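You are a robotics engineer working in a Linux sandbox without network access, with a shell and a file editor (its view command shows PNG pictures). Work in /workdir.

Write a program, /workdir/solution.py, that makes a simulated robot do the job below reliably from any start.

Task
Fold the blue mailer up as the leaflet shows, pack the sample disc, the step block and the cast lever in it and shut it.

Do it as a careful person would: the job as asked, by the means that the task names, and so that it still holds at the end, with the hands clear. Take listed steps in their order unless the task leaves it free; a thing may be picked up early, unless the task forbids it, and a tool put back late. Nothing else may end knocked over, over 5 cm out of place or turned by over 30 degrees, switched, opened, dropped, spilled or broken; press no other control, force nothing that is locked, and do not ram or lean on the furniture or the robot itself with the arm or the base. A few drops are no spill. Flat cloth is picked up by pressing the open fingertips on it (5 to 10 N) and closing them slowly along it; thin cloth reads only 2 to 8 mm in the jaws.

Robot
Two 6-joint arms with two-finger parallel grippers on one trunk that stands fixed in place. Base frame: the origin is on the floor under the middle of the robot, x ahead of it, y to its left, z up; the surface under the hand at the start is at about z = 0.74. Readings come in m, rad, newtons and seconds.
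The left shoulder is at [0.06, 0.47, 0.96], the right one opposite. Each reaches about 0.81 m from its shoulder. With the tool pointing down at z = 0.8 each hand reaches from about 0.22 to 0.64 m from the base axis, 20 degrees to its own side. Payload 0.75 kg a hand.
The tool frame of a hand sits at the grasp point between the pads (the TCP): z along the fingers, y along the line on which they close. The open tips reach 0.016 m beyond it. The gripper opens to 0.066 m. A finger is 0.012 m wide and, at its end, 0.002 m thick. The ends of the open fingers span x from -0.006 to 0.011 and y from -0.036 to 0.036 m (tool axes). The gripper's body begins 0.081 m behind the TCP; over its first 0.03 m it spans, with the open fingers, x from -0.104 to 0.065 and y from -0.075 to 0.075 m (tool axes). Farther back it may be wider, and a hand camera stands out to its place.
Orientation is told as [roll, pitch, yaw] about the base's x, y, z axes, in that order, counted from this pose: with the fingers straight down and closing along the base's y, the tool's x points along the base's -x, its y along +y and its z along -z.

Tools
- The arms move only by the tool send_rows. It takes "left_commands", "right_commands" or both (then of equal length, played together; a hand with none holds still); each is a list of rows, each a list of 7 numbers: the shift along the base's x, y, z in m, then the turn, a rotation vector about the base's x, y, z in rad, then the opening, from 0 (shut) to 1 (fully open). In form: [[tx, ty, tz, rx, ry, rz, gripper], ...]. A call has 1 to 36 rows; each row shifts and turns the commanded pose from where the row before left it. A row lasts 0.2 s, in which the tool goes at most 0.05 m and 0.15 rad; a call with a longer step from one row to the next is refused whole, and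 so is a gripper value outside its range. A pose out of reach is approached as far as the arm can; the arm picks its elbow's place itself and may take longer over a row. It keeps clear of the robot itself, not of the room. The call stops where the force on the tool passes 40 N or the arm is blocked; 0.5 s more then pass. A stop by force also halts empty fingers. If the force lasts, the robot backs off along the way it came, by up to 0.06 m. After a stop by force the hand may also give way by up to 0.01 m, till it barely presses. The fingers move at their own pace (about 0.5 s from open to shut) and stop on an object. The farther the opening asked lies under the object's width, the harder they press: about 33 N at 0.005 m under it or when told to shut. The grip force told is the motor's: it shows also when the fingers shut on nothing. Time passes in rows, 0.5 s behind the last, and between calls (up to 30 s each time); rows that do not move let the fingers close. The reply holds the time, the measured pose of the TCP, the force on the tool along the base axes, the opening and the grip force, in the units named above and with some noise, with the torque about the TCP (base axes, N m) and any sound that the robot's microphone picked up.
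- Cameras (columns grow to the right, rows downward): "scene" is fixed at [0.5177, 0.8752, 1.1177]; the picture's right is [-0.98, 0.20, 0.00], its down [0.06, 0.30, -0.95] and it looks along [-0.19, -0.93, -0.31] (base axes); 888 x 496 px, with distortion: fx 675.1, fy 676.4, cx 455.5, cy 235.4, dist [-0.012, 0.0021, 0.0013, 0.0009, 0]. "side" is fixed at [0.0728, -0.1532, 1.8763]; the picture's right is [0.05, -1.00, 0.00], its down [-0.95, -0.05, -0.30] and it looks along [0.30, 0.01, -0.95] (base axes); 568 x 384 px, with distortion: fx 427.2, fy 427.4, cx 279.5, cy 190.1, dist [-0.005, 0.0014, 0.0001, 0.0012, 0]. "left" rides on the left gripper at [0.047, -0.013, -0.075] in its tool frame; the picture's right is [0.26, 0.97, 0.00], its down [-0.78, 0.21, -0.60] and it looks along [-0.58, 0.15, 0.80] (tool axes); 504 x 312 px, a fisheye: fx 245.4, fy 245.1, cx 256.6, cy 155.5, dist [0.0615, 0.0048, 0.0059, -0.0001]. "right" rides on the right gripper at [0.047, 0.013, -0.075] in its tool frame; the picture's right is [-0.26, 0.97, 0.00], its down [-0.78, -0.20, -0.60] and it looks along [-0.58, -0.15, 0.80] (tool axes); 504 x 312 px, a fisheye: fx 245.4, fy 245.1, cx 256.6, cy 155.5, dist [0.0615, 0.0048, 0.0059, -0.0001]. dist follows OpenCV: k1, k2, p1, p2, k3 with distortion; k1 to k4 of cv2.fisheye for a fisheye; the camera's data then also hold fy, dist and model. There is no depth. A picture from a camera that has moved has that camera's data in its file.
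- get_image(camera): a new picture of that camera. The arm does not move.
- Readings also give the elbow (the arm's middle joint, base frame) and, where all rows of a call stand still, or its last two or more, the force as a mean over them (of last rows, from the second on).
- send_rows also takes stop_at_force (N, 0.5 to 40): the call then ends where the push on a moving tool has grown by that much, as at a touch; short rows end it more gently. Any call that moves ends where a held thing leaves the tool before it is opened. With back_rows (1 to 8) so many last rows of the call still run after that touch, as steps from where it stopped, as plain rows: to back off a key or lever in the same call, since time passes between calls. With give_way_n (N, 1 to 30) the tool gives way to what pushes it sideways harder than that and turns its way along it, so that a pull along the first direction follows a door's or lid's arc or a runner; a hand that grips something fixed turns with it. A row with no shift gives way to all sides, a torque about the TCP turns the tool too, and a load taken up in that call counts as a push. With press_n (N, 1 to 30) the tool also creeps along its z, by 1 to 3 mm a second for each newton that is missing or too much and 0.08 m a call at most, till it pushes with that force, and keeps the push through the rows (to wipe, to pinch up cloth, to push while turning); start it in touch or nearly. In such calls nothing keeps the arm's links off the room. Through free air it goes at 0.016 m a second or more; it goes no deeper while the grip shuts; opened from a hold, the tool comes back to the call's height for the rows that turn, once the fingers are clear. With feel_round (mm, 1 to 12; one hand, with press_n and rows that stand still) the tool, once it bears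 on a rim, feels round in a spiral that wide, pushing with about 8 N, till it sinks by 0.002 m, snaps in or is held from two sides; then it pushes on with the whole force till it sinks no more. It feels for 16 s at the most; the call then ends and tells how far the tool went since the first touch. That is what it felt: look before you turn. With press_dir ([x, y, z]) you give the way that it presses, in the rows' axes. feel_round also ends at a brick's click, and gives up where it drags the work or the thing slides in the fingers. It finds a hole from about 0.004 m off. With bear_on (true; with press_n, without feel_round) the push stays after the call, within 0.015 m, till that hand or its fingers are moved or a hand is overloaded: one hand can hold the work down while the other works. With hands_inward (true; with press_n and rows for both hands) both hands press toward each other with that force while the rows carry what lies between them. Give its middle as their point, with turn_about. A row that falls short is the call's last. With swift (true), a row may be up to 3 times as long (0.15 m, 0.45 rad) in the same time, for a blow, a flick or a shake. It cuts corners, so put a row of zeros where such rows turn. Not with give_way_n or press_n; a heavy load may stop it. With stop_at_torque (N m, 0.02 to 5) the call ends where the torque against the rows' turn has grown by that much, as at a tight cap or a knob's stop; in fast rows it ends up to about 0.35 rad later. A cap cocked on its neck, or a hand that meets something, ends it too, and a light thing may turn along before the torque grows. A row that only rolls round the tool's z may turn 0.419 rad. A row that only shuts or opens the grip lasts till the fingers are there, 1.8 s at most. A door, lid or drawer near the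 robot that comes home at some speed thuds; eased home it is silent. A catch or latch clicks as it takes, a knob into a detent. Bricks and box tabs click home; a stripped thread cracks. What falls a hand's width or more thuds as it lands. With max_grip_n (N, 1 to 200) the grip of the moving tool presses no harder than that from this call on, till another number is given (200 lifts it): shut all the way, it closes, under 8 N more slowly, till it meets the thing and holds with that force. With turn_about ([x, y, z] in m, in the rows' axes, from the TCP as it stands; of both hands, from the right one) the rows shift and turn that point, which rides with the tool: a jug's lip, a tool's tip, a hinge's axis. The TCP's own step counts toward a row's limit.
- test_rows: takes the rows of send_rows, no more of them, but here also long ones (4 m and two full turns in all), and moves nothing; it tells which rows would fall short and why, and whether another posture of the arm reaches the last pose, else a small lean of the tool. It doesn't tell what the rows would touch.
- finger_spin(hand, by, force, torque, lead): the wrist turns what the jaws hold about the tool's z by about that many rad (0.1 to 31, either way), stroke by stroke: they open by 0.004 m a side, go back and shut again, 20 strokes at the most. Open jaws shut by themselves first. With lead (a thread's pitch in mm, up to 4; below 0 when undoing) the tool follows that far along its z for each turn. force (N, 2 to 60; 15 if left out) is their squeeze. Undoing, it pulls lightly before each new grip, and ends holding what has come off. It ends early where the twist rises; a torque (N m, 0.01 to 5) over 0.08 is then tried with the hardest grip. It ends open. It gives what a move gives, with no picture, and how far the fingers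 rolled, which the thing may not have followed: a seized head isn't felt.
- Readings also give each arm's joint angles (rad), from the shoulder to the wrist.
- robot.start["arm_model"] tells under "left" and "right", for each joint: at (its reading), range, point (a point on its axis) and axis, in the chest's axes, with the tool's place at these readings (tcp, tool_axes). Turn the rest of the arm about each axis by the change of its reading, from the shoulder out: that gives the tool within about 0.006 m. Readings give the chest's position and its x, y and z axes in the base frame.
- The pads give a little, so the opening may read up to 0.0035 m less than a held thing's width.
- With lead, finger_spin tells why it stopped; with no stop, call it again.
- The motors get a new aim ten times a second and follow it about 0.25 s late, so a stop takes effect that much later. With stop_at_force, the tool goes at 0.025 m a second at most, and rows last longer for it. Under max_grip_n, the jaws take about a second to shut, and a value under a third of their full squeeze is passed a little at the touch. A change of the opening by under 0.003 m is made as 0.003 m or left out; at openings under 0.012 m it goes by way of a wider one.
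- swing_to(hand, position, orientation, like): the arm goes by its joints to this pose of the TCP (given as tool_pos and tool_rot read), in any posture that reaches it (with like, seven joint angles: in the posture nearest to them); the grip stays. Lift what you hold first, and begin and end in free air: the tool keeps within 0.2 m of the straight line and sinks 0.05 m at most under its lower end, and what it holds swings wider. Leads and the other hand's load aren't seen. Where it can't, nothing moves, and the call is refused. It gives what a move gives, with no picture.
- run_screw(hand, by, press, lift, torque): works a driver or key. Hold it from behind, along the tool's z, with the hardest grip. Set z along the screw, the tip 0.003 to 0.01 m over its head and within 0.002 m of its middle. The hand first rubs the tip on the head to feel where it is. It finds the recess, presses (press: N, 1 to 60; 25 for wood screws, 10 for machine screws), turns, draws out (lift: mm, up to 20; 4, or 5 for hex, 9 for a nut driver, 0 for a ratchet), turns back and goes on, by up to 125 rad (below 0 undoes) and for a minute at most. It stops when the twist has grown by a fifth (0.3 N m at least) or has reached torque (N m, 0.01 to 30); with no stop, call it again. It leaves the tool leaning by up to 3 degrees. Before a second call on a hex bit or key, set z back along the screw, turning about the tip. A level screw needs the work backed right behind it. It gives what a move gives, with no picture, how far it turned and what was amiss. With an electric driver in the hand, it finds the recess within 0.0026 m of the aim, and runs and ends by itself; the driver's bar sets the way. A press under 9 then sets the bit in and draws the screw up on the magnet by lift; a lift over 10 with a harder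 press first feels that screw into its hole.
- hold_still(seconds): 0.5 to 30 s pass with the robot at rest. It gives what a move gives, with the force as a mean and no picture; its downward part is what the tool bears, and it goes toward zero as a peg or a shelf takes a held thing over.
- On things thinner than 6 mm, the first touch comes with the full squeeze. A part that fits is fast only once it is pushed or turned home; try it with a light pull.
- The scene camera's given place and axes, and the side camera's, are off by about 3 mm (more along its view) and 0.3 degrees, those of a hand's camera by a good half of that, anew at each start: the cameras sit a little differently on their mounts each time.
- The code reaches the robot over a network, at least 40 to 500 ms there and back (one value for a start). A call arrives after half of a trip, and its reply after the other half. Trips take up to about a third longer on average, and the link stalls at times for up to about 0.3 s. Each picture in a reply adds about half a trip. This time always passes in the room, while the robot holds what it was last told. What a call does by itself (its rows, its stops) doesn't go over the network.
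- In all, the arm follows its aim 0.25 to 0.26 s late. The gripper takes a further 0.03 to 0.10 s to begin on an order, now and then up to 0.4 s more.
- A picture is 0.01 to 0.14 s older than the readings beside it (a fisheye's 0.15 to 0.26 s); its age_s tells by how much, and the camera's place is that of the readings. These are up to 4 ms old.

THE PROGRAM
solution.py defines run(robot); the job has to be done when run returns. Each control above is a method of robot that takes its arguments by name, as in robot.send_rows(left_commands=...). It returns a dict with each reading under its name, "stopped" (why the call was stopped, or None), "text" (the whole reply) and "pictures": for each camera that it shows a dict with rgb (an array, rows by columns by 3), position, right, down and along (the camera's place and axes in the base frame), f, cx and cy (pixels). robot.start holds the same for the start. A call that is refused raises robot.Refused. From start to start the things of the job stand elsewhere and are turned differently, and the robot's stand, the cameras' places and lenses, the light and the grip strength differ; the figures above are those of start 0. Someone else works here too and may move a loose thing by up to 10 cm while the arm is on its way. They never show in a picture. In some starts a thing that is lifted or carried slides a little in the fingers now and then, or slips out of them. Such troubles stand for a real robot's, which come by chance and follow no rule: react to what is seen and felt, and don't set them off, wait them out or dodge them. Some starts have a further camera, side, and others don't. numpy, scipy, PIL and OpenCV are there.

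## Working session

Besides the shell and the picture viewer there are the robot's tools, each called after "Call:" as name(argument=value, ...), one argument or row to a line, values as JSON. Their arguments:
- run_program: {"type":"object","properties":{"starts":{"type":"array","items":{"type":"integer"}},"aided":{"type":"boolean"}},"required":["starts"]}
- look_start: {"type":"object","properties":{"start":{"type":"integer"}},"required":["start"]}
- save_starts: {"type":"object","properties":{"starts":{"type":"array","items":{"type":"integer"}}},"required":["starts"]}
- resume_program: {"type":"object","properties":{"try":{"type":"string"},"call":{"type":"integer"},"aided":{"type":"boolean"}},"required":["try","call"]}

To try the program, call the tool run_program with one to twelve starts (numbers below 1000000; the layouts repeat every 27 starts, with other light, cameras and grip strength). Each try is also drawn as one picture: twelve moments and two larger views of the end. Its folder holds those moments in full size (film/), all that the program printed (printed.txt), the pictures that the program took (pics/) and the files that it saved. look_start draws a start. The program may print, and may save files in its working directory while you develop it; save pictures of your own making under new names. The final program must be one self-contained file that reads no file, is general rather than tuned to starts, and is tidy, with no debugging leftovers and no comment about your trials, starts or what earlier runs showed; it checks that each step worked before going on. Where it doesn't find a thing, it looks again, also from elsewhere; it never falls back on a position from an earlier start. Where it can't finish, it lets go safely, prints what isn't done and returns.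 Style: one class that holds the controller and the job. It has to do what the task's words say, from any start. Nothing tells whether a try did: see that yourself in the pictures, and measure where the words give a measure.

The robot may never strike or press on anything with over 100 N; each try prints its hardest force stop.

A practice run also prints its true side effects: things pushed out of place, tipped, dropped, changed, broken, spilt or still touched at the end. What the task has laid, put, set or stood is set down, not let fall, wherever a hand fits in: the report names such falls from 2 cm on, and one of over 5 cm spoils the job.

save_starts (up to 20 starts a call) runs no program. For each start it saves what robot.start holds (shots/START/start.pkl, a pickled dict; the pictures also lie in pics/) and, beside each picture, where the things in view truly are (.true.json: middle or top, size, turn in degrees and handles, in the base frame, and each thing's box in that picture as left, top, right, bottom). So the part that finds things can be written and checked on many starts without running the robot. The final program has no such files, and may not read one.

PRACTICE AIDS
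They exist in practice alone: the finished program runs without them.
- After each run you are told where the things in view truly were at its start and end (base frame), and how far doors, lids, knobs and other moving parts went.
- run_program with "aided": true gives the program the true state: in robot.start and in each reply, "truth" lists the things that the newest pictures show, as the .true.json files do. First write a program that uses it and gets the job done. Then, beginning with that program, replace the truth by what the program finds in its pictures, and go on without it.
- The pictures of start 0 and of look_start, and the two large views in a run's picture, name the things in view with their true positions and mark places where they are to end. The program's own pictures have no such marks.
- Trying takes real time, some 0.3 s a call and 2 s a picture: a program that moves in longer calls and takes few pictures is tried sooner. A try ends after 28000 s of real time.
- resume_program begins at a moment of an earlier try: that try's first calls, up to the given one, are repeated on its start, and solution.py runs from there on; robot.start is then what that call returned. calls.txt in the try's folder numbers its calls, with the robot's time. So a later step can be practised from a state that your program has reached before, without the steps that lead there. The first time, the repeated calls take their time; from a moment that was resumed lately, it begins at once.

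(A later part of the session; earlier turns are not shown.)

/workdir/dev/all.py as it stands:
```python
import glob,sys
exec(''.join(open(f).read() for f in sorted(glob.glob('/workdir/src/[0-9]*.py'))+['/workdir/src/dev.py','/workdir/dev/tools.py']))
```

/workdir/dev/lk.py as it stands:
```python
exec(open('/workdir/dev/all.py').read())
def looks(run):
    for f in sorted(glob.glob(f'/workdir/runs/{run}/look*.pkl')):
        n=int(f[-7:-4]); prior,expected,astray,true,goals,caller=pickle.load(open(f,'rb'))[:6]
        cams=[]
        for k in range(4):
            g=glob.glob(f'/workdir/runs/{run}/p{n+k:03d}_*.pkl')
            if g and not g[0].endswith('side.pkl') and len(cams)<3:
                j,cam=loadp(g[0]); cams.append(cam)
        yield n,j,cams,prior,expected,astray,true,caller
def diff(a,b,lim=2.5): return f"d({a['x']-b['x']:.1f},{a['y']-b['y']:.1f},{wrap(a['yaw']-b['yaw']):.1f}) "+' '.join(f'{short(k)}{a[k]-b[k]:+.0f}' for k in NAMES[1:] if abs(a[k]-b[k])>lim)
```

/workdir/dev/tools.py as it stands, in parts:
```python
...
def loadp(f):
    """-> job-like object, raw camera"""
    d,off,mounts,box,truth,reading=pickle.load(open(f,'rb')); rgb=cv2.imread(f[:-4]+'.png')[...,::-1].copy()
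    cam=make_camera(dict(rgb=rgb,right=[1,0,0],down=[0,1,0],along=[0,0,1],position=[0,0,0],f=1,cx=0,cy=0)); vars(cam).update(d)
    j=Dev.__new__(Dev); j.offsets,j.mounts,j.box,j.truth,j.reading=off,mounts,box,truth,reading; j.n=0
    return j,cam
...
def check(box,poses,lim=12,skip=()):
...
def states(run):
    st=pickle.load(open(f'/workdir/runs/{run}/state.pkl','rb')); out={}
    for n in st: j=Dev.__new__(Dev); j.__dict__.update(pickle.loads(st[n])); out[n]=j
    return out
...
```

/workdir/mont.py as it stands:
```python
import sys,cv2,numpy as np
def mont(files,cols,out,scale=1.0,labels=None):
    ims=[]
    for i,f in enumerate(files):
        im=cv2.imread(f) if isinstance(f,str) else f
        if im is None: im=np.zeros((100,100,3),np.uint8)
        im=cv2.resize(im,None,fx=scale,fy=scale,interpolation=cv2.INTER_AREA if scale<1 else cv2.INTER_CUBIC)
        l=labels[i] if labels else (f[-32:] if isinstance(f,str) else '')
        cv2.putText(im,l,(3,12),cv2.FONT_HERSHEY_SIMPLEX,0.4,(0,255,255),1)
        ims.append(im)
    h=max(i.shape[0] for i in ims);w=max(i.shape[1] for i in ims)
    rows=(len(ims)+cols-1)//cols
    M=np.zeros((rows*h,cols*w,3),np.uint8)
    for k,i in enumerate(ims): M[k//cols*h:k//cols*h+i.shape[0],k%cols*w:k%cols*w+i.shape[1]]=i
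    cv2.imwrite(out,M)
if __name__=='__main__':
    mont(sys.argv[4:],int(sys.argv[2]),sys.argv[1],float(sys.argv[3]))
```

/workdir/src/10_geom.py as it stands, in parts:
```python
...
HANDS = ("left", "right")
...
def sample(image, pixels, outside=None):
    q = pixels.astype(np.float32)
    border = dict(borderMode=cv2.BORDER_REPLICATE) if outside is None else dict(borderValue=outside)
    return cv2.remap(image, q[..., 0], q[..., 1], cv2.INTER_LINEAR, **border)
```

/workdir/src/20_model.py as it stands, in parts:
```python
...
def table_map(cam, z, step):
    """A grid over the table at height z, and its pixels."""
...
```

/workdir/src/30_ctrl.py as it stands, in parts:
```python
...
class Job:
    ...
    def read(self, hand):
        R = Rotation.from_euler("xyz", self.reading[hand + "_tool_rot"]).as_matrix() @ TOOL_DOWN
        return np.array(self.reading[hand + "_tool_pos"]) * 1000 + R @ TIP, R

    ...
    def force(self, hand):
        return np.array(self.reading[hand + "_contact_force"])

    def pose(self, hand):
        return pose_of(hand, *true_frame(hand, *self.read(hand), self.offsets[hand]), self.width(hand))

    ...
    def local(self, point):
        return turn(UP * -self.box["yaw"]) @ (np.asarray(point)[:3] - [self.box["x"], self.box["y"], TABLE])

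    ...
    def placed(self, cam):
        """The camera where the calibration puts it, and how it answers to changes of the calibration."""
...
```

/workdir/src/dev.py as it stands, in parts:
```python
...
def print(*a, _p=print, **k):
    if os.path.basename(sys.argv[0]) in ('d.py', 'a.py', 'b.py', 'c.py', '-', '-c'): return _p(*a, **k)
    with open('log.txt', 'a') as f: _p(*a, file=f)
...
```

Call:
run_program(
  starts=[0,5,20,17],
  aided=true,
)

```text
start 0: the program ran to its end; ended at 368 s after 247 calls; force stops 1, the hardest at 40 N; side effects: none; picture: runs/078_start0/film.png
truly, at the start (base frame, m): blue mailer middle [0.281, 0.065, 0.741], turned -86.0 degrees; sample disc middle [0.59, 0.192, 0.748], turned -117.0 degrees; blue mailer inside top [0.285, 0.065, 0.743], turned -86.0 degrees; step block middle [0.525, 0.305, 0.748], turned -134.0 degrees; cast lever middle [0.506, -0.288, 0.748], turned 172.0 degrees; blue mailer left lid wing middle [0.463, 0.191, 0.741], turned to 0.0 degrees (shut 90.0, open 0.0); blue mailer left back ear middle [0.366, 0.194, 0.741], turned to 0.0 degrees (shut 90.0, open 0.0); blue mailer right wall top middle [0.294, -0.106, 0.741], turned to 0.0 degrees (shut 90.0, open 0.0); blue mailer right inner wall middle [0.297, -0.143, 0.741], turned to 0.0 degrees (shut 90.0, open 0.0); blue mailer left inner wall middle [0.266, 0.272, 0.741], turned to 0.0 degrees (shut 90.0, open 0.0); blue mailer right outer wall middle [0.291, -0.068, 0.741], turned to 0.0 degrees (shut 90.0, open 0.0); blue mailer left wall top middle [0.268, 0.235, 0.741], turned to 0.0 degrees (shut 90.0, open 0.0); blue mailer right back ear middle [0.385, -0.051, 0.741], turned to 0.0 degrees (shut 90.0, open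 0.0); blue mailer left outer wall middle [0.271, 0.197, 0.741], turned to 0.0 degrees (shut 90.0, open 0.0); blue mailer right front ear middle [0.196, -0.065, 0.741], turned to -0.0 degrees (shut 90.0, open 0.0); blue mailer lid middle [0.471, 0.079, 0.741], turned to -0.0 degrees (shut 90.0, open 0.0)
truly, at the end (base frame, m): blue mailer middle [0.385, 0.06, 0.741], turned -10.0 degrees; sample disc middle [0.327, 0.439, 0.748], turned 63.0 degrees; blue mailer inside top [0.386, 0.064, 0.743], turned -10.0 degrees; step block middle [0.427, 0.437, 0.748], turned -1.0 degrees; cast lever middle [0.423, -0.439, 0.748], turned 1.0 degrees; blue mailer front wall middle [0.369, -0.034, 0.749], turned to 12.5 degrees (shut 90.0, open 0.0); blue mailer back wall middle [0.401, 0.154, 0.742], turned to 0.0 degrees (shut 90.0, open 0.0); blue mailer left front ear middle [0.248, -0.012, 0.749], turned to 0.1 degrees (shut 90.0, open 0.0); blue mailer left outer wall middle [0.254, 0.082, 0.742], turned to 0.3 degrees (shut 90.0, open 0.0); blue mailer left back ear middle [0.28, 0.174, 0.742], turned to 0.3 degrees (shut 90.0, open 0.0); blue mailer left wall top middle [0.217, 0.089, 0.742], turned to -0.0 degrees (shut 90.0, open 0.0); blue mailer right front ear middle [0.489, -0.054, 0.749], turned to 0.2 degrees (shut 90.0, open 0.0); blue mailer right outer wall middle [0.516, 0.037, 0.742], turned to 0.2 degrees (shut 90.0, open 0.0); blue mailer right back ear middle [0.522, 0.132, 0.742], turned to 0.1 degrees (shut 90.0, open 0.0); blue mailer lid middle [0.418, 0.247, 0.742], turned to -0.0 degrees (shut 90.0, open 0.0); blue mailer left inner wall middle [0.18, 0.095, 0.742], turned to -0.0 degrees (shut 90.0, open 0.0)
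truly, parts that move: blue mailer left lid wing turns from 90 (shut) to 0 (open) degrees: 0 at the start, 0 to 0.2 on the way, 0.2 at the end; blue mailer left back ear turns from 90 (shut) to 0 (open) degrees: 0 at the start, 0 to 0.3 on the way, 0.3 at the end; blue mailer right wall top turns from 90 (shut) to 0 (open) degrees: 0 at the start, 0 to 0.1 on the way, 0.1 at the end; blue mailer right inner wall turns from 90 (shut) to 0 (open) degrees: 0 at the start, 0 to 0 on the way, -0 at the end; blue mailer left inner wall turns from 90 (shut) to 0 (open) degrees: 0 at the start, 0 to 0 on the way, -0 at the end; blue mailer right outer wall turns from 90 (shut) to 0 (open) degrees: 0 at the start, 0 to 0.2 on the way, 0.2 at the end; blue mailer left wall top turns from 90 (shut) to 0 (open) degrees: 0 at the start, 0 to 0 on the way, -0 at the end; blue mailer right back ear turns from 90 (shut) to 0 (open) degrees: 0 at the start, 0 to 0.1 on the way, 0.1 at the end

start 5: the program ran to its end; ended at 382 s after 224 calls; force stops 0; side effects: none; picture: runs/078_start5/film.png
truly, at the start (base frame, m): blue mailer middle [0.252, -0.059, 0.741], turned -108.0 degrees; sample disc middle [0.588, 0.117, 0.748], turned -151.0 degrees; blue mailer inside top [0.256, -0.06, 0.743], turned -108.0 degrees; step block middle [0.39, 0.221, 0.748], turned 66.0 degrees; cast lever middle [0.37, -0.346, 0.748], turned 21.0 degrees; blue mailer right lid wing middle [0.4, -0.224, 0.741], turned to 0.0 degrees (shut 90.0, open 0.0); blue mailer lid middle [0.434, -0.117, 0.741], turned to -0.0 degrees (shut 90.0, open 0.0); blue mailer right back ear middle [0.305, -0.204, 0.741], turned to 0.0 degrees (shut 90.0, open 0.0); blue mailer back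 wall middle [0.344, -0.088, 0.741], turned to -0.0 degrees (shut 90.0, open 0.0); blue mailer tuck flap middle [0.52, -0.144, 0.741], turned to -0.0 degrees (shut 90.0, open 0.0); blue mailer left inner wall middle [0.315, 0.139, 0.741], turned to 0.0 degrees (shut 90.0, open 0.0); blue mailer left wall top middle [0.304, 0.104, 0.741], turned to 0.0 degrees (shut 90.0, open 0.0); blue mailer right outer wall middle [0.212, -0.186, 0.741], turned to 0.0 degrees (shut 90.0, open 0.0); blue mailer left outer wall middle [0.293, 0.068, 0.741], turned to 0.0 degrees (shut 90.0, open 0.0); blue mailer left lid wing middle [0.468, -0.009, 0.741], turned to 0.0 degrees (shut 90.0, open 0.0); blue mailer right wall top middle [0.2, -0.222, 0.741], turned to 0.0 degrees (shut 90.0, open 0.0)
truly, at the end (base frame, m): blue mailer middle [0.373, 0.047, 0.742], turned -12.0 degrees; sample disc middle [0.331, 0.437, 0.748], turned 29.0 degrees; blue mailer inside top [0.373, 0.051, 0.743], turned -12.0 degrees; step block middle [0.431, 0.434, 0.748], turned 0.0 degrees; cast lever middle [0.431, -0.442, 0.748], turned 0.0 degrees; blue mailer left lid wing middle [0.303, 0.258, 0.742], turned to 0.1 degrees (shut 90.0, open 0.0); blue mailer tuck flap middle [0.433, 0.322, 0.742], turned to -0.0 degrees (shut 90.0, open 0.0); blue mailer lid middle [0.414, 0.233, 0.741], turned to 0.0 degrees (shut 90.0, open 0.0); blue mailer left back ear middle [0.273, 0.166, 0.742], turned to 0.1 degrees (shut 90.0, open 0.0); blue mailer back wall middle [0.393, 0.141, 0.742], turned to -0.0 degrees (shut 90.0, open 0.0); blue mailer right lid wing middle [0.524, 0.209, 0.742], turned to 0.1 degrees (shut 90.0, open 0.0); blue mailer left outer wall middle [0.243, 0.076, 0.742], turned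 to 0.0 degrees (shut 90.0, open 0.0); leaflet middle [0.653, -0.439, 0.873], turned -91.0 degrees; blue mailer left wall top middle [0.206, 0.084, 0.742], turned to 0.5 degrees (shut 90.0, open 0.0); blue mailer right back ear middle [0.513, 0.113, 0.742], turned to 0.2 degrees (shut 90.0, open 0.0); blue mailer left inner wall middle [0.169, 0.092, 0.742], turned to 0.0 degrees (shut 90.0, open 0.0)
truly, parts that move: blue mailer right lid wing turns from 90 (shut) to 0 (open) degrees: 0 at the start, 0 to 0.1 on the way, 0.1 at the end; blue mailer lid turns from 90 (shut) to 0 (open) degrees: -0 at the start, -0 to -0 on the way, 0 at the end; blue mailer right back ear turns from 90 (shut) to 0 (open) degrees: 0 at the start, 0 to 0.2 on the way, 0.2 at the end; blue mailer back wall turns from 90 (shut) to 0 (open) degrees: -0 at the start, -0 to -0 on the way, -0 at the end; blue mailer tuck flap turns from 90 (shut) to 0 (open) degrees: -0 at the start, -0 to -0 on the way, -0 at the end; blue mailer left inner wall turns from 90 (shut) to 0 (open) degrees: 0 at the start, 0 to 0.1 on the way, 0 at the end; blue mailer left wall top turns from 90 (shut) to 0 (open) degrees: 0 at the start, 0 to 0.7 on the way, 0.5 at the end; blue mailer right outer wall turns from 90 (shut) to 0 (open) degrees: 0 at the start, 0 to 0.1 on the way, 0 at the end

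start 20: the program ran to its end; ended at 861 s after 472 calls; force stops 0; side effects: none; picture: runs/078_start20/film.png
truly, at the start (base frame, m): blue mailer middle [0.325, 0.051, 0.741], turned -93.0 degrees; sample disc middle [0.596, 0.25, 0.748], turned -76.0 degrees; blue mailer inside top [0.329, 0.051, 0.743], turned -93.0 degrees; step block middle [0.46, 0.274, 0.748], turned 102.0 degrees; cast lever middle [0.391, -0.224, 0.748], turned -147.0 degrees; blue mailer left inner wall middle [0.335, 0.259, 0.741], turned to 0.0 degrees (shut 90.0, open 0.0); blue mailer left wall top middle [0.333, 0.221, 0.741], turned to 0.0 degrees (shut 90.0, open 0.0); blue mailer left back ear middle [0.425, 0.168, 0.741], turned to 0.0 degrees (shut 90.0, open 0.0); blue mailer left outer wall middle [0.331, 0.184, 0.741], turned to 0.0 degrees (shut 90.0, open 0.0); blue mailer left lid wing middle [0.521, 0.154, 0.741], turned to 0.0 degrees (shut 90.0, open 0.0); blue mailer right outer wall middle [0.318, -0.082, 0.741], turned to 0.0 degrees (shut 90.0, open 0.0); blue mailer right front ear middle [0.224, -0.067, 0.741], turned to -0.0 degrees (shut 90.0, open 0.0); blue mailer right wall top middle [0.316, -0.12, 0.741], turned to 0.0 degrees (shut 90.0, open 0.0); blue mailer right inner wall middle [0.314, -0.157, 0.741], turned to 0.0 degrees (shut 90.0, open 0.0); blue mailer left front ear middle [0.236, 0.178, 0.741], turned to -0.0 degrees (shut 90.0, open 0.0); blue mailer right back ear middle [0.413, -0.076, 0.741], turned to 0.0 degrees (shut 90.0, open 0.0)
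truly, at the end (base frame, m): blue mailer middle [0.325, 0.051, 0.741], turned -93.0 degrees; sample disc middle [0.596, 0.25, 0.748], turned -76.0 degrees; blue mailer inside top [0.329, 0.051, 0.743], turned -93.0 degrees; step block middle [0.433, 0.435, 0.748], turned -2.0 degrees; cast lever middle [0.391, -0.224, 0.748], turned -147.0 degrees; blue mailer left inner wall middle [0.335, 0.259, 0.741], turned to 0.0 degrees (shut 90.0, open 0.0); blue mailer left wall top middle [0.333, 0.221, 0.741], turned to 0.0 degrees (shut 90.0, open 0.0); blue mailer left outer wall middle [0.331, 0.184, 0.741], turned to 0.0 degrees (shut 90.0, open 0.0); blue mailer left front ear middle [0.236, 0.178, 0.741], turned to -0.0 degrees (shut 90.0, open 0.0); blue mailer right inner wall middle [0.314, -0.157, 0.741], turned to 0.0 degrees (shut 90.0, open 0.0); blue mailer left back ear middle [0.425, 0.168, 0.741], turned to 0.0 degrees (shut 90.0, open 0.0); blue mailer right wall top middle [0.316, -0.12, 0.741], turned to 0.0 degrees (shut 90.0, open 0.0); blue mailer right outer wall middle [0.318, -0.082, 0.741], turned to 0.0 degrees (shut 90.0, open 0.0); blue mailer front wall middle [0.229, 0.056, 0.741], turned to 0.0 degrees (shut 90.0, open 0.0); blue mailer right front ear middle [0.224, -0.067, 0.741], turned to -0.0 degrees (shut 90.0, open 0.0); blue mailer left lid wing middle [0.521, 0.154, 0.741], turned to 0.0 degrees (shut 90.0, open 0.0)
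truly, parts that move: blue mailer left inner wall turns from 90 (shut) to 0 (open) degrees: 0 at the start, 0 to 0 on the way, 0 at the end; blue mailer left wall top turns from 90 (shut) to 0 (open) degrees: 0 at the start, 0 to 0 on the way, 0 at the end; blue mailer left back ear turns from 90 (shut) to 0 (open) degrees: 0 at the start, 0 to 0 on the way, 0 at the end; blue mailer left outer wall turns from 90 (shut) to 0 (open) degrees: 0 at the start, 0 to 0 on the way, 0 at the end; blue mailer left lid wing turns from 90 (shut) to 0 (open) degrees: 0 at the start, 0 to 0 on the way, 0 at the end; blue mailer right outer wall turns from 90 (shut) to 0 (open) degrees: 0 at the start, 0 to 0 on the way, 0 at the end; blue mailer right front ear turns from 90 (shut) to 0 (open) degrees: -0 at the start, -0 to -0 on the way, -0 at the end; blue mailer right wall top turns from 90 (shut) to 0 (open) degrees: 0 at the start, 0 to 0 on the way, 0 at the end

start 17: the program ran to its end; ended at 314 s after 177 calls; force stops 0; side effects: none; picture: runs/078_start17/film.png
truly, at the start (base frame, m): blue mailer middle [0.371, 0.184, 0.741], turned 172.0 degrees; sample disc middle [0.534, 0.424, 0.748], turned -26.0 degrees; blue mailer inside top [0.37, 0.18, 0.743], turned 172.0 degrees; step block middle [0.362, 0.446, 0.748], turned 69.0 degrees; cast lever middle [0.456, -0.304, 0.748], turned 80.0 degrees; blue mailer right lid wing middle [0.232, 0.011, 0.741], turned to 0.0 degrees (shut 90.0, open 0.0); blue mailer lid middle [0.344, -0.005, 0.741], turned to -0.0 degrees (shut 90.0, open 0.0); blue mailer right back ear middle [0.236, 0.107, 0.741], turned to 0.0 degrees (shut 90.0, open 0.0); blue mailer back wall middle [0.357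, 0.088, 0.741], turned to -0.0 degrees (shut 90.0, open 0.0); blue mailer tuck flap middle [0.331, -0.095, 0.741], turned to -0.0 degrees (shut 90.0, open 0.0); blue mailer left lid wing middle [0.455, -0.021, 0.741], turned to 0.0 degrees (shut 90.0, open 0.0); blue mailer right outer wall middle [0.239, 0.202, 0.741], turned to -0.0 degrees (shut 90.0, open 0.0); blue mailer left back ear middle [0.479, 0.073, 0.741], turned to 0.0 degrees (shut 90.0, open 0.0); blue mailer right wall top middle [0.201, 0.208, 0.741], turned to -0.0 degrees (shut 90.0, open 0.0); blue mailer right inner wall middle [0.165, 0.213, 0.741], turned to -0.0 degrees (shut 90.0, open 0.0); blue mailer left outer wall middle [0.502, 0.165, 0.741], turned to 0.0 degrees (shut 90.0, open 0.0)
truly, at the end (base frame, m): blue mailer middle [0.37, 0.047, 0.742], turned -12.0 degrees; sample disc middle [0.534, 0.424, 0.748], turned -26.0 degrees; blue mailer inside top [0.37, 0.051, 0.743], turned -12.0 degrees; step block middle [0.362, 0.446, 0.748], turned 69.0 degrees; cast lever middle [0.418, -0.442, 0.748], turned -180.0 degrees; blue mailer left lid wing middle [0.299, 0.258, 0.742], turned to 0.7 degrees (shut 90.0, open 0.0); blue mailer tuck flap middle [0.429, 0.322, 0.742], turned to 0.0 degrees (shut 90.0, open 0.0); blue mailer lid middle [0.41, 0.233, 0.742], turned to 0.0 degrees (shut 90.0, open 0.0); blue mailer left back ear middle [0.27, 0.166, 0.742], turned to 0.4 degrees (shut 90.0, open 0.0); blue mailer back wall middle [0.39, 0.141, 0.742], turned to -0.0 degrees (shut 90.0, open 0.0); blue mailer right lid wing middle [0.52, 0.21, 0.742], turned to 0.2 degrees (shut 90.0, open 0.0); blue mailer left outer wall middle [0.239, 0.075, 0.742], turned to -0.0 degrees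 (shut 90.0, open 0.0); blue mailer left wall top middle [0.202, 0.083, 0.742], turned to 0.2 degrees (shut 90.0, open 0.0); blue mailer right back ear middle [0.509, 0.114, 0.742], turned to 0.2 degrees (shut 90.0, open 0.0); blue mailer left inner wall middle [0.166, 0.091, 0.742], turned to 0.0 degrees (shut 90.0, open 0.0); blue mailer front wall middle [0.349, -0.046, 0.742], turned to 0.0 degrees (shut 90.0, open 0.0)
truly, parts that move: blue mailer right lid wing turns from 90 (shut) to 0 (open) degrees: 0 at the start, 0 to 0.3 on the way, 0.2 at the end; blue mailer lid turns from 90 (shut) to 0 (open) degrees: -0 at the start, -0 to 0.1 on the way, 0 at the end; blue mailer right back ear turns from 90 (shut) to 0 (open) degrees: 0 at the start, 0 to 0.2 on the way, 0.2 at the end; blue mailer back wall turns from 90 (shut) to 0 (open) degrees: -0 at the start, -0 to -0 on the way, -0 at the end; blue mailer tuck flap turns from 90 (shut) to 0 (open) degrees: -0 at the start, -0 to -0 on the way, 0 at the end; blue mailer left lid wing turns from 90 (shut) to 0 (open) degrees: 0 at the start, 0 to 0.7 on the way, 0.7 at the end; blue mailer right outer wall turns from 90 (shut) to 0 (open) degrees: -0 at the start, -0 to 0.1 on the way, 0 at the end; blue mailer left back ear turns from 90 (shut) to 0 (open) degrees: 0 at the start, 0 to 0.4 on the way, 0.4 at the end
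```

```bash
cd /workdir; for s in 0 5 17; do echo == $s; cut -c1-220 runs/078_start$s/log.txt | grep -v "set . at\|MARK" | tail -48; done
```

```text
== 0
survey 2723 0.93 (285,65,4.6)  {'left': array([ 1.2,  0.1,  0.1, -2.4, -0.3,  1.9]), 'right': array([ 0.9,  0.2, -0. , -2.3, -1.9, -3.2])}
 34  TRUE (281,65,4.0)  tilt 0
found 41 | disc 0.70 (596,192,0) d(6,0,0) | block 0.87 (530,306,50) d(5,1,4) | lever 0.87 (512,-286,170) d(6,2,-2)
spy 43 | block 0.91 (526,304,45) d(1,-1,-1)
 49 block l at [261.3 216.1   2.9] err [ 1.7 -2.8 -0.1] F [ 2.8 -2.6 -2.7] w 29.0
spy 64 | lever 0.90 (512,-288,170) d(6,0,-2)
 69 lever r at [ 198.1 -368.3    6.2] err [0.3 1.7 3.2] F [ 1.1  0.1 -1.2] w 0.0
spy 72 | lever 0.32 (592,-308,180) d(8,1,-1)
found 79 | disc 0.69 (596,190,0) d(6,-2,0) | block 0.90 (430,438,0) d(3,1,1) | lever 0.72 (590,-308,180) d(6,1,-1)
spy 81 | lever 0.86 (590,-308,180) d(6,1,-1)
 85 lever r at [ 273.4 -396.     3.5] err [-0.5  0.3  0.5] F [ 0.2  0.5 -3.5] w 29.4
spy 100 | disc 0.93 (590,194,0) d(0,2,0)
106 disc l at [314.6 104.6   8.6] err [0.1 0.6 5.6] F [ 4.1 -3.2 -1.9] w 48.5
123  l at [ 74.1 124.6   1.3] err [ 6.3 -5.7  3.3] F [-3.1  3.6 -9.1] w 0.0
123  r at [103.8 -85.7   2.4] err [-5.1  5.8  4.4] F [ 7.2  5.4 -8.5] w 0.0
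128 look (329,75,26.5)  [855 0.95 x1] d(4.1,1.4,0.5) 
136  l at [ 76.3 101.9   1.5] err [17.1 -8.1  3.5] F [-5.1  2.1 -8.3] w 0.0
136  r at [  27.7 -106.9    2.7] err [-0.3  6.5  4.7] F [ 8.3  2.6 -9.8] w 0.0
141 look (331,84,51.8)  [720 0.94 x1] d(4.0,1.5,0.8) 
149  l at [116.6  31.4   1.3] err [ 10.5 -13.7   3.3] F [-4.5  6.9 -8.1] w 0.0
149  r at [ -56.5 -100.4    2.6] err [2.  8.7 4.6] F [ 7.9 -2.  -8. ] w 0.0
154 look (330,83,55.2)  [702 0.94 x1] d(4.0,1.9,0.2) 
162  l at [108.1  -7.9   1.3] err [ 7.8 -4.2  3.3] F [-2.8 -2.8 -6.1] w 0.0
162  r at [ -36.8 -166.5    2.6] err [ 5.1 12.1  4.6] F [ 7.  -2.9 -8. ] w 0.0
167 look (370,49,75.4)  [729 0.95 x1] d(4.2,1.4,0.4) 
174  l at [120.  -22.7   1.1] err [  1.9 -11.4   3.1] F [-1.2  4.9 -7.8] w 0.0
174  r at [-89.7 -79.2   2.3] err [4.3 8.6 4.3] F [ 7.7 -6.1 -9.6] w 0.0
179 look (375,49,78.2)  [730 0.95 x1] d(4.6,1.9,0.2) 
187  l at [116.5 -25.5   1.1] err [-0.4 -9.5  3.1] F [-0.7  4.5 -8.1] w 0.0
187  r at [-96.8 -67.3   2.5] err [3.8 8.6 4.5] F [ 5.8 -5.5 -8.6] w 0.0
192 look (374,49,79.0)  [724 0.94 x1] d(4.3,0.9,0.0) 
200  l at [117.6 -28.9   1.2] err [  1.1 -10.2   3.2] F [-0.9  2.9 -8.2] w 0.0
200  r at [-96.1 -65.3   2.3] err [6.  8.8 4.3] F [ 7.  -7.  -9.4] w 0.0
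205 look (375,48,79.7)  [728 0.95 x1] d(4.5,1.5,0.7) 
212  l at [118.5 -27.5   1. ] err [ 1.8 -7.1  3. ] F [-2.1  0.  -9.3] w 0.0
212  r at [-97.6 -65.5   2.3] err [5.3 6.5 4.3] F [ 5.5 -5.9 -8.3] w 0.0
217 look (377,47,80.1)  [729 0.95 x1] d(3.9,1.3,0.1) 
230 look (378,46,80.2) lid=-2 [468 0.94 x1] d(4.0,1.9,0.2) 
240 table r at [-105.5   22.8   20.2] err [0. 0. 0.] F [ 14.3  -5.3 -18.3] w 66.0
241 slid r at [-99.   38.4  20.2] err [-0.5 -0.2 -0. ] F [ 14.8   1.3 -13.4] w 66.0
   slip [ 3.9 13.4 -0.7] [ 1.9 10.7 -0.7]
242 lift r at [-51.3  45.5  78.5] err [16.1  7.1  7.2] F [ 3.  -0.7 -0.6] w 66.0
242  TRUE (380,53,79.0) front=16 tilt 0
242  l at [22.2 24.   1.5] err [ 1.6 -5.5 -0.2] F [ -6.4  -0.7 -14.2] w 0.0
244 look (384,53,79.2) front=16 [257 0.96 x1] d(3.9,-0.1,0.2) 
   # 247 ['stopped in row 4 (left hand): the force on the tool passed its limit at 40 N (the readings are from after the stop); the commanded pose is now the measured one']
TROUBLE 247 raise_front_wall stopped in row 4 (left hand): the force on the tool passed its limit at 40 N (the readings are from after the stop); the commanded pose is now the measured one
GAVE UP stopped in row 4 (left hand): the force on the tool passed its limit at 40 N (the readings are from after the stop); the commanded pose is now the measured one
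== 5
survey 2418 0.94 (251,-57,-17.5)  {'left': array([ 0.4,  0.5, -0.4,  0.6,  1.7, -3. ]), 'right': array([ 0. , -0.3,  0.3,  1. , -0.6,  2.5])}
 34  TRUE (252,-59,-18.0)  tilt 0
found 41 | disc 0.66 (590,120,0) d(2,3,0) | block 0.92 (388,224,65) d(-2,3,-1) | lever 0.94 (370,-344,20) d(0,2,-1)
spy 43 | lever 0.94 (370,-344,20) d(0,2,-1)
 47 lever r at [ 200.5 -237.3    3.8] err [0.4 0.  0.8] F [-1.9 -1.2 -6.8] w 29.7
spy 63 | block 0.92 (388,226,65) d(-2,5,-1)
 69 block l at [ 46.9 311.6   5.7] err [ 1.1 -0.1  2.7] F [ 0.2  0.7 -5.9] w 29.1
spy 83 | disc 0.89 (592,120,0) d(4,3,0)
 92 drawn l at [196.4 341.8  19.2] err [ 0.2 -5.2  2.6] F [-3.1  0.2  1.1] w 0.0
spy 95 | disc 0.95 (530,214,0) d(-5,5,0)
 99 disc l at [185.6 342.9   6.4] err [ 0.8 -0.   3.4] F [ 0.9 -0.  -4.3] w 48.4
118  l at [ 14.9 265.3   1.4] err [  5.4 -13.    3.4] F [-1.9  3.6 -9.3] w 0.0
118  r at [131.4  88.2   3.3] err [ 0.3 -0.2  5.3] F [ 2.7  6.8 -8.2] w 0.0
123 look (325,63,4.6)  [891 0.96 x1] d(-1.5,2.3,0.6) 
131  l at [ 12.9 132.5   1.7] err [18.9 -3.8  3.7] F [ -6.    0.9 -10. ] w 0.0
131  r at [ 90.7 -61.2   3.1] err [-1.4  5.6  5.1] F [ 7.1  6.1 -9.3] w 0.0
136 look (333,84,50.3)  [720 0.94 x1] d(-0.9,3.5,0.3) 
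144  l at [114.4  39.7   1.2] err [ 11.7 -11.3   3.2] F [-2.7  5.1 -8.3] w 0.0
144  r at [ -53.9 -102.     3.6] err [1.7 7.7 5.6] F [ 7.2 -1.8 -8.3] w 0.0
149 look (332,83,55.6)  [693 0.94 x1] d(-1.0,3.3,0.6) 
156  l at [107.6  -8.3   1.4] err [ 8.6 -5.1  3.4] F [-3.1 -1.8 -6.4] w 0.0
156  r at [ -42.  -163.6    3.7] err [ 3.2 13.   5.7] F [ 7.1 -3.  -8.2] w 0.0
161 look (364,52,72.8)  [707 0.93 x1] d(-0.9,3.1,-0.2) 
168  l at [119.8 -19.8   1.3] err [ 2.3 -9.7  3.3] F [-1.2  3.7 -8.3] w 0.0
168  r at [-84.6 -88.5   3.4] err [ 4.3 12.5  5.4] F [ 6.  -5.4 -7.9] w 0.0
173 look (369,51,74.6)  [718 0.94 x1] d(-0.4,3.4,0.6) 
180  l at [118.1 -20.9   1.2] err [ 1.3 -9.6  3.2] F [ 0.6  3.2 -8.6] w 0.0
180  r at [-87.3 -81.3   3.7] err [ 6.6 10.6  5.7] F [ 4.1 -5.3 -7.2] w 0.0
185 look (369,51,75.5)  [711 0.93 x1] d(-0.6,3.8,0.5) 
193  l at [117.8 -22.7   1. ] err [ 1.  -9.7  3. ] F [-0.9  4.9 -9.7] w 0.0
193  r at [-89.4 -75.9   3.4] err [ 6.2 12.9  5.4] F [ 5.  -5.2 -7.6] w 0.0
198 look (369,52,76.3)  [707 0.93 x1] d(-0.2,3.6,0.3) 
205  l at [117.  -24.5   1.1] err [ 0.9 -8.2  3.1] F [ -0.    2.3 -10.2] w 0.0
205  r at [-92.2 -75.6   3.4] err [ 5.7 11.9  5.4] F [ 6.  -7.1 -8.1] w 0.0
210 look (369,52,76.7)  [702 0.92 x1] d(-0.2,3.1,0.7) 
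217  l at [117.2 -25.2   1.1] err [ 1.8 -7.5  3.1] F [-1.6  2.5 -8.9] w 0.0
217  r at [-92.8 -76.5   3.4] err [ 6.6 10.   5.4] F [ 6.1 -5.7 -7.4] w 0.0
222 look (372,50,77.8)  [706 0.93 x1] d(-1.0,3.4,-0.2) 
TROUBLE 224 place_blank the blank could not be slid into place
GAVE UP the blank could not be slid into place
== 17
survey 2529 0.92 (371,187,-97.2)  {'left': array([ 2. ,  0.4, -0.5, -2.5,  2.4,  1.5]), 'right': array([ 1.3,  0. ,  0.1, -2.1, -3. ,  0.1])}
 34  TRUE (371,184,-98.0)  tilt 0
found 41 | disc 0.83 (536,432,0) d(2,8,0) | block 0.89 (358,454,70) d(-4,8,1) | lever 0.90 (464,-300,80) d(8,4,0)
spy 43 | lever 0.92 (464,-300,80) d(8,4,0)
 48 lever r at [472.6 152.3   4.6] err [ 1.1 -0.7  1.6] F [ 0.2 -0.5 -5.7] w 30.0
 67  l at [-12.5 -16.1   1. ] err [-8.3 17.6  3. ] F [  4.5  -3.3 -10.1] w 0.0
 67  r at [189.1  46.    4. ] err [-15.3  -6.1   6. ] F [  4.7  -0.2 -10.8] w 0.0
 72 look (336,97,-77.5)  [680 0.94 x1] d(2.2,1.0,0.5) 
 80  l at [-100.2    8.2    1. ] err [ 3.9 20.3  3. ] F [  0.3  -6.8 -10.6] w 0.0
 80  r at [101.6  67.5   4.3] err [-4.8 -1.1  6.3] F [-4.4  6.4 -7.4] w 0.0
 85 look (336,89,-27.3)  [713 0.91 x1] d(2.9,2.7,0.7) 
 93  l at [-62.5  87.8   0.9] err [17.2  7.7  2.9] F [-5.9 -2.4 -9.3] w 0.0
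 93  r at [113.3 -27.7   4. ] err [-3.9  2.3  6. ] F [ 2.3  7.9 -9.1] w 0.0
 98 look (333,82,24.3)  [743 0.94 x1] d(3.7,2.0,0.3) 
106  l at [ 61.3 103.3   1. ] err [15.  -5.2  3. ] F [ -7.3   1.6 -10.9] w 0.0
106  r at [  26.4 -109.2    4.1] err [-2.2  7.2  6.1] F [ 7.   2.3 -7.5] w 0.0
111 look (330,86,50.2)  [618 0.89 x1] d(2.7,3.7,0.2) 
118  l at [115.   37.3   0.7] err [ 11.1 -10.6   2.7] F [-4.3  5.1 -8.8] w 0.0
118  r at [ -53.4 -102.7    4.1] err [ 0.5 10.6  6.1] F [ 7.6 -1.8 -8.9] w 0.0
123 look (326,87,54.7)  [597 0.86 x1] d(2.2,3.7,0.7) 
131  l at [108.3 -12.    0.7] err [ 9.3 -4.4  2.7] F [-2.9 -3.4 -7.2] w 0.0
131  r at [ -36.7 -173.1    3.7] err [ 4.  11.6  5.7] F [ 6.4 -3.  -7.7] w 0.0
136 look (370,50,74.9)  [620 0.88 x1] d(3.8,2.8,0.9) 
144  l at [118.7 -22.3   0.6] err [  0.9 -11.9   2.6] F [ 0.7  6.3 -8. ] w 0.0
144  r at [-87.5 -78.5   3.9] err [ 5.9 11.   5.9] F [ 4.8 -6.4 -7.5] w 0.0
149 look (370,50,76.3)  [619 0.88 x1] d(3.9,2.8,0.3) 
157  l at [118.4 -26.6   0.1] err [  0.8 -11.8   2.1] F [ -0.5   4.1 -11.3] w 0.0
157  r at [-90.5 -75.3   3.8] err [ 6.  10.6  5.8] F [ 5.6 -5.8 -9.9] w 0.0
162 look (371,52,77.7)  [618 0.88 x1] d(3.3,2.5,0.7) 
170  l at [117.1 -25.9   0.5] err [ 2.1 -7.7  2.5] F [-1.1  1.2 -8.6] w 0.0
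170  r at [-94.7 -72.4   3.6] err [6.9 8.7 5.6] F [ 5.3 -6.1 -8.7] w 0.0
175 look (373,50,78.5)  [617 0.88 x1] d(3.2,3.2,0.5) 
TROUBLE 177 place_blank the blank could not be slid into place
GAVE UP the blank could not be slid into place
```

```bash
cd /workdir; cut -c1-220 runs/078_start20/log.txt | head -50
```

```text
survey 3032 0.93 (325,53,-2.8)  {'left': array([-0.5,  0.8, -0.9,  3. ,  1.8,  0.8]), 'right': array([-0.6,  0.3, -0.4,  1.3,  0.5, -2.2])}
 34  TRUE (325,51,-3.0)  tilt 0
==== MARK survey 34 t 60.6
found 41 | disc 0.79 (602,252,0) d(6,2,0) | block 0.90 (462,278,100) d(2,4,-2) | lever 0.93 (392,-222,215) d(1,2,2)
spy 43 | block 0.91 (460,280,105) d(0,6,3)
 48 block l at [123.9 233.2   4.8] err [ 0.5 -0.6  1.8] F [ 0.4  0.3 -3.1] w 29.4
 55 set l at [ 87.  391.8   4.5] err [0. 0. 0.] F [ 0.8 -1.1 -7. ] w 29.4
spy 62 | disc 0.00 (670,302,0) d(74,52,0)
found 69 | disc 0.80 (602,252,0) d(6,2,0) | block 0.88 (434,438,0) d(1,3,2) | lever 0.93 (392,-222,215) d(1,2,2)
spy 71 | disc 0.00 (658,328,0) d(62,78,0)
found 78 | disc 0.80 (604,252,0) d(8,2,0) | block 0.89 (434,438,0) d(1,3,2) | lever 0.94 (392,-222,215) d(1,2,2)
spy 80 | disc 0.00 (670,312,0) d(74,62,0)
found 87 | disc 0.80 (604,252,0) d(8,2,0) | block 0.88 (436,438,0) d(3,3,2) | lever 0.93 (392,-222,215) d(1,2,2)
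spy 89 | disc 0.00 (710,240,0) d(114,-10,0)
found 96 | disc 0.79 (604,250,0) d(8,0,0) | block 0.90 (434,438,0) d(1,3,2) | lever 0.93 (392,-222,215) d(1,2,2)
spy 98 | disc 0.00 (662,320,0) d(66,70,0)
found 105 | disc 0.79 (604,252,0) d(8,2,0) | block 0.87 (434,438,0) d(1,3,2) | lever 0.92 (392,-222,215) d(1,2,2)
spy 107 | disc 0.00 (668,308,0) d(72,58,0)
found 114 | disc 0.80 (604,252,0) d(8,2,0) | block 0.88 (434,438,0) d(1,3,2) | lever 0.93 (392,-222,215) d(1,2,2)
spy 116 | disc 0.00 (658,330,0) d(62,80,0)
found 123 | disc 0.81 (604,252,0) d(8,2,0) | block 0.88 (434,438,0) d(1,3,2) | lever 0.92 (392,-222,215) d(1,2,2)
spy 125 | disc 0.00 (680,288,0) d(84,38,0)
found 132 | disc 0.80 (604,252,0) d(8,2,0) | block 0.87 (434,440,0) d(1,5,2) | lever 0.93 (392,-222,215) d(1,2,2)
TROUBLE 132 clear_table the disc could not be gripped
found 145 | disc 0.81 (602,252,0) d(6,2,0) | block 0.88 (434,438,0) d(1,3,2) | lever 0.94 (392,-222,215) d(1,2,2)
spy 147 | disc 0.00 (682,284,0) d(86,34,0)
found 154 | disc 0.81 (602,252,0) d(6,2,0) | block 0.88 (434,440,0) d(1,5,2) | lever 0.93 (392,-222,215) d(1,2,2)
spy 156 | disc 0.00 (668,314,0) d(72,64,0)
found 163 | disc 0.80 (602,252,0) d(6,2,0) | block 0.88 (434,438,0) d(1,3,2) | lever 0.93 (392,-222,215) d(1,2,2)
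spy 165 | disc 0.00 (654,338,0) d(58,88,0)
found 172 | disc 0.79 (604,250,0) d(8,0,0) | block 0.89 (436,438,0) d(3,3,2) | lever 0.94 (392,-222,215) d(1,2,2)
spy 174 | disc 0.00 (692,272,0) d(96,22,0)
found 181 | disc 0.81 (604,252,0) d(8,2,0) | block 0.88 (434,440,0) d(1,5,2) | lever 0.94 (392,-222,215) d(1,2,2)
spy 183 | disc 0.00 (662,320,0) d(66,70,0)
found 190 | disc 0.80 (604,252,0) d(8,2,0) | block 0.88 (436,440,0) d(3,5,2) | lever 0.93 (392,-222,215) d(1,2,2)
spy 192 | disc 0.00 (684,284,0) d(88,34,0)
found 199 | disc 0.79 (604,252,0) d(8,2,0) | block 0.87 (434,440,0) d(1,5,2) | lever 0.93 (392,-222,215) d(1,2,2)
spy 201 | disc 0.00 (652,348,0) d(56,98,0)
found 208 | disc 0.79 (604,252,0) d(8,2,0) | block 0.88 (434,440,0) d(1,5,2) | lever 0.93 (392,-222,215) d(1,2,2)
spy 210 | disc 0.00 (698,260,0) d(102,10,0)
found 217 | disc 0.80 (602,252,0) d(6,2,0) | block 0.87 (434,438,0) d(1,3,2) | lever 0.93 (392,-222,215) d(1,2,2)
TROUBLE 217 clear_table the disc could not be gripped
found 230 | disc 0.80 (604,252,0) d(8,2,0) | block 0.88 (434,440,0) d(1,5,2) | lever 0.93 (392,-222,215) d(1,2,2)
spy 232 | disc 0.00 (666,314,0) d(70,64,0)
found 239 | disc 0.81 (602,252,0) d(6,2,0) | block 0.89 (434,438,0) d(1,3,2) | lever 0.93 (392,-222,215) d(1,2,2)
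spy 241 | disc 0.00 (704,252,0) d(108,2,0)
found 248 | disc 0.79 (604,252,0) d(8,2,0) | block 0.88 (434,440,0) d(1,5,2) | lever 0.93 (392,-222,215) d(1,2,2)
spy 250 | disc 0.00 (688,276,0) d(92,26,0)
found 257 | disc 0.79 (604,252,0) d(8,2,0) | block 0.88 (434,438,0) d(1,3,2) | lever 0.92 (392,-222,215) d(1,2,2)
spy 259 | disc 0.00 (692,276,0) d(96,26,0)
```

```bash
cd /workdir; python3 mont.py v/m.png 2 1 runs/078_start20/p062_left.png runs/078_start5/p083_left.png runs/078_start20/film.png runs/078_start0/p244_left.png 2>&1; python3 mont.py v/m.png 2 1 runs/078_start20/p062_left.png runs/078_start5/p083_left.png runs/078_start0/p244_left.png runs/078_start0/p245_right.png; tail -8 runs/078_start0/calls.txt | cut -c1-300
```

```text
240 357.9 s send_rows
241 359.6 s send_rows
242 363.4 s send_rows
243 364.9 s send_rows
244 364.9 s get_image
245 365.1 s get_image
246 365.2 s get_image
247 367.4 s send_rows
```

View /workdir/v/m.png

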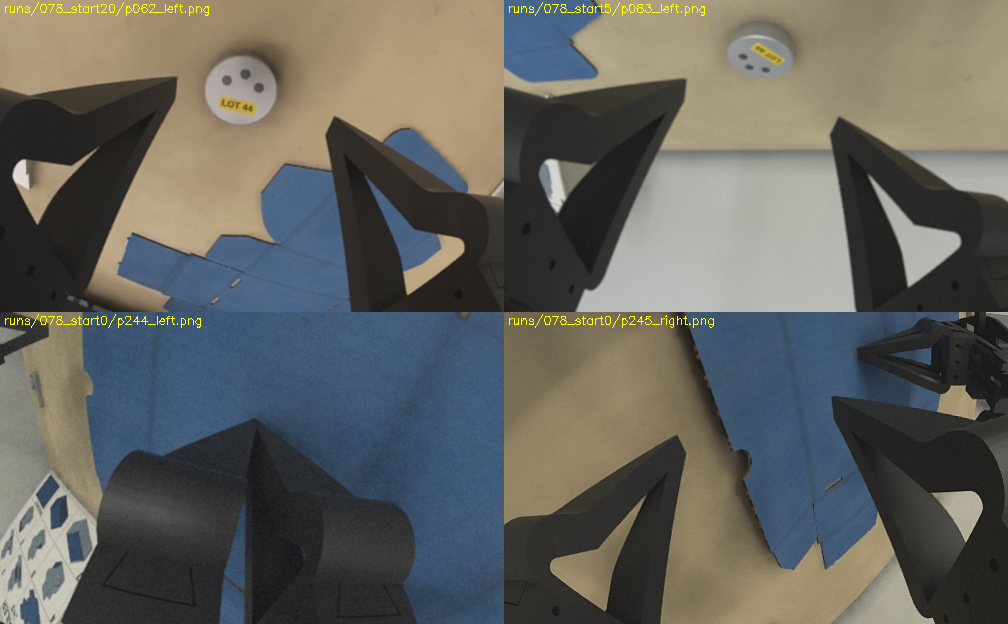

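```bash
cd /workdir; cat > /tmp/a.py <<'EOF'
exec(open('/workdir/dev/lk.py').read())
S=states('078_start0')
for n in (238,239,240,241,242,243,246,247):
    j=S[n]
    for h in HANDS: print(n,h,j.local(j.pose(h)),j.pose(h)[3:7],'goal',j.local(j.goal[h]),j.goal[h][7:],'F',j.force(h),'sent-read',j.sent[h][0]-j.read(h)[0])
    print(check(j.box,{h:j.pose(h) for h in HANDS},15))
j,c=loadp('runs/078_start20/p062_left.pkl'); c=j.placed(c); pts,px=table_map(c,749,2); seen=sample(c.warmth,px,9)
print(np.histogram(seen,np.arange(-.2,.2,.02))[0]); print(np.histogram(c.warmth,np.arange(-.2,.2,.02))[0])
EOF
python3 /tmp/a.py | cut -c1-220
```

```text
238 left [20.2 28.9  1.4] [ -5.7 -35.  -10.    0. ] goal [20.6 29.4  1.8] [  0.   0. -14.] F [-2.2  3.2 18.1] sent-read [ -8.2  12.2 -22.8]
238 right [-106.3   23.8   21.3] [ 6.3 34.7 -9.8 66. ] goal [-107.8   25.    19.9] [0. 0. 0.] F [ 0.1 -0.3  1.8] sent-read [-1.2 -0.7 -5.2]
[l R423 u51 r-62 p34 r21] f+1/base:-2 f+1/table:1 f-1/base:-1 f-1/table:1 [r R390 u44 r75 p18 r-11] f-1/front:3 f-1/table:1
239 left [20.3 28.8  1.3] [ -5.5 -35.   -9.9   0. ] goal [20.6 29.4  1.8] [  0.   0. -14.] F [-1.9  3.4 17.6] sent-read [ -8.3  12.1 -22.7]
239 right [-105.9   23.4   20.1] [  6.4  34.8 -10.3  66. ] goal [-107.8   25.    16.9] [0. 0. 0.] F [-2.9 -6.5  8.3] sent-read [-1.7 -1.  -6.9]
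[l R422 u51 r-62 p34 r21] f+1/base:-2 f+1/table:0 f-1/base:-2 f-1/table:1 [r R390 u44 r76 p18 r-11] f-1/front:2 f-1/table:0
240 left [20.4 28.7  0.9] [ -5.6 -34.9 -10.    0. ] goal [20.6 29.4  1.8] [  0.   0. -14.] F [-1.5  2.7 16.2] sent-read [ -8.4  12.1 -22.3]
240 right [-105.5   22.8   20.2] [  6.5  35.  -10.9  66. ] goal [-107.8   25.    13.9] [0. 0. 0.] F [ -7.7 -13.2  18.3] sent-read [ -2.3  -1.4 -10.2]
[l R423 u51 r-62 p34 r21] f+1/base:-3 f+1/table:-0 f-1/base:-2 f-1/table:1 [r R390 u44 r77 p18 r-12] f-1/front:1 f-1/table:0
241 left [24.1 25.7  1.4] [ -5.3 -34.8  -9.6   0. ] goal [20.6 29.4  1.8] [  0.   0. -14.] F [-5.1  9.8 22.2] sent-read [-12.1   9.  -22.8]
241 right [-99.   38.4  20.2] [ 6.5 35.  -9.7 66. ] goal [-98.5  38.6  20.2] [-5.8  3.9 -7. ] F [ -1.2 -14.8  13.4] sent-read [-30.2   6.7 -10.6]
[l R423 u51 r-62 p34 r21] f+1/base:-2 f+1/table:0 f-1/base:-1 f-1/table:1 [r R388 u44 r79 p16 r-13] f-1/front:-3 f-1/table:0
242 left [22.2 24.   1.5] [ -5.1 -35.3  -9.4   0. ] goal [20.6 29.4  1.8] [ -1.   -5.6 -14. ] F [ 0.4  6.4 14.2] sent-read [-22.6  -0.  -19.4]
242 right [-51.3  45.5  78.5] [ 5.1 28.5 -9.4 66. ] goal [-67.4  38.4  71.3] [ 1.6  9.3 -5.5] F [-1.2 -2.8  0.6] sent-read [ -7.5  -7.  -12.1]
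[l R424 u51 r-63 p34 r21] f+1/base:-2 f+1/table:1 f-1/base:-1 f-1/table:1 [r R449 u42 r24 p29 r47]
243 left [22.1 24.   1.5] [ -5.  -35.2  -9.3   0. ] goal [20.6 29.4  1.8] [  0.   0. -14.] F [-0.1  2.5 16.4] sent-read [-13.3  11.3 -22.9]
243 right [-118.4   36.4   56.6] [ 6.  33.3 -9.6 66. ] goal [-129.    38.4   48.1] [0. 0. 0.] F [1.  0.3 0.4] sent-read [ -4.9 -13.5 -15. ]
[l R424 u51 r-62 p34 r21] f+1/base:-2 f+1/table:1 f-1/base:-1 f-1/table:1 [r R377 u37 r59 p19 r6]
246 left [13.7 28.9  1.5] [ -5.  -35.2  -9.3   0. ] goal [12.1 34.3  1.8] [  0.   0. -14.] F [-0.1  2.5 16.4] sent-read [-13.3  11.3 -22.9]
246 right [-127.    38.9   56.6] [ 6.  33.3 -9.6 66. ] goal [-137.7   40.7   48.1] [0. 0. 0.] F [1.  0.3 0.4] sent-read [ -4.9 -13.5 -15. ]
[l R424 u51 r-62 p34 r21] f+1/base:-2 f+1/table:1 f-1/base:-1 f-1/table:1 [r R377 u37 r59 p19 r6]
247 left [15.7 25.5  4.3] [ -4.8 -35.3  -9.2   0. ] goal [12.1 34.3  1.8] [  0.   0. -14.] F [-0.5  0.   0.5] sent-read [-17.   10.1 -25.7]
247 right [-120.7   19.5    5.6] [ 10.   43.9 -12.8   0. ] goal [-117.5   30.     4. ] [0. 0. 0.] F [0.6 0.3 0. ] sent-read [-10.4   5.3  -6. ]
[l R424 u50 r-62 p34 r21] f+1/base:1 f+1/table:3 f-1/base:1 f-1/table:4 [r R366 u48 r121 p25 r-57] f+1/front:-4 f+1/table:6 f-1/front:5 f-1/table:4
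[ 2949  9969  2965   480   332   301   297   275   239   328  1665 17501 25006  5262  3471 16878  5603     6     1]
[ 3959 13723  3933   696   499   389   336   318   309   337  1662 19611 18665  7355  6977 53455 24577    26    22]
```

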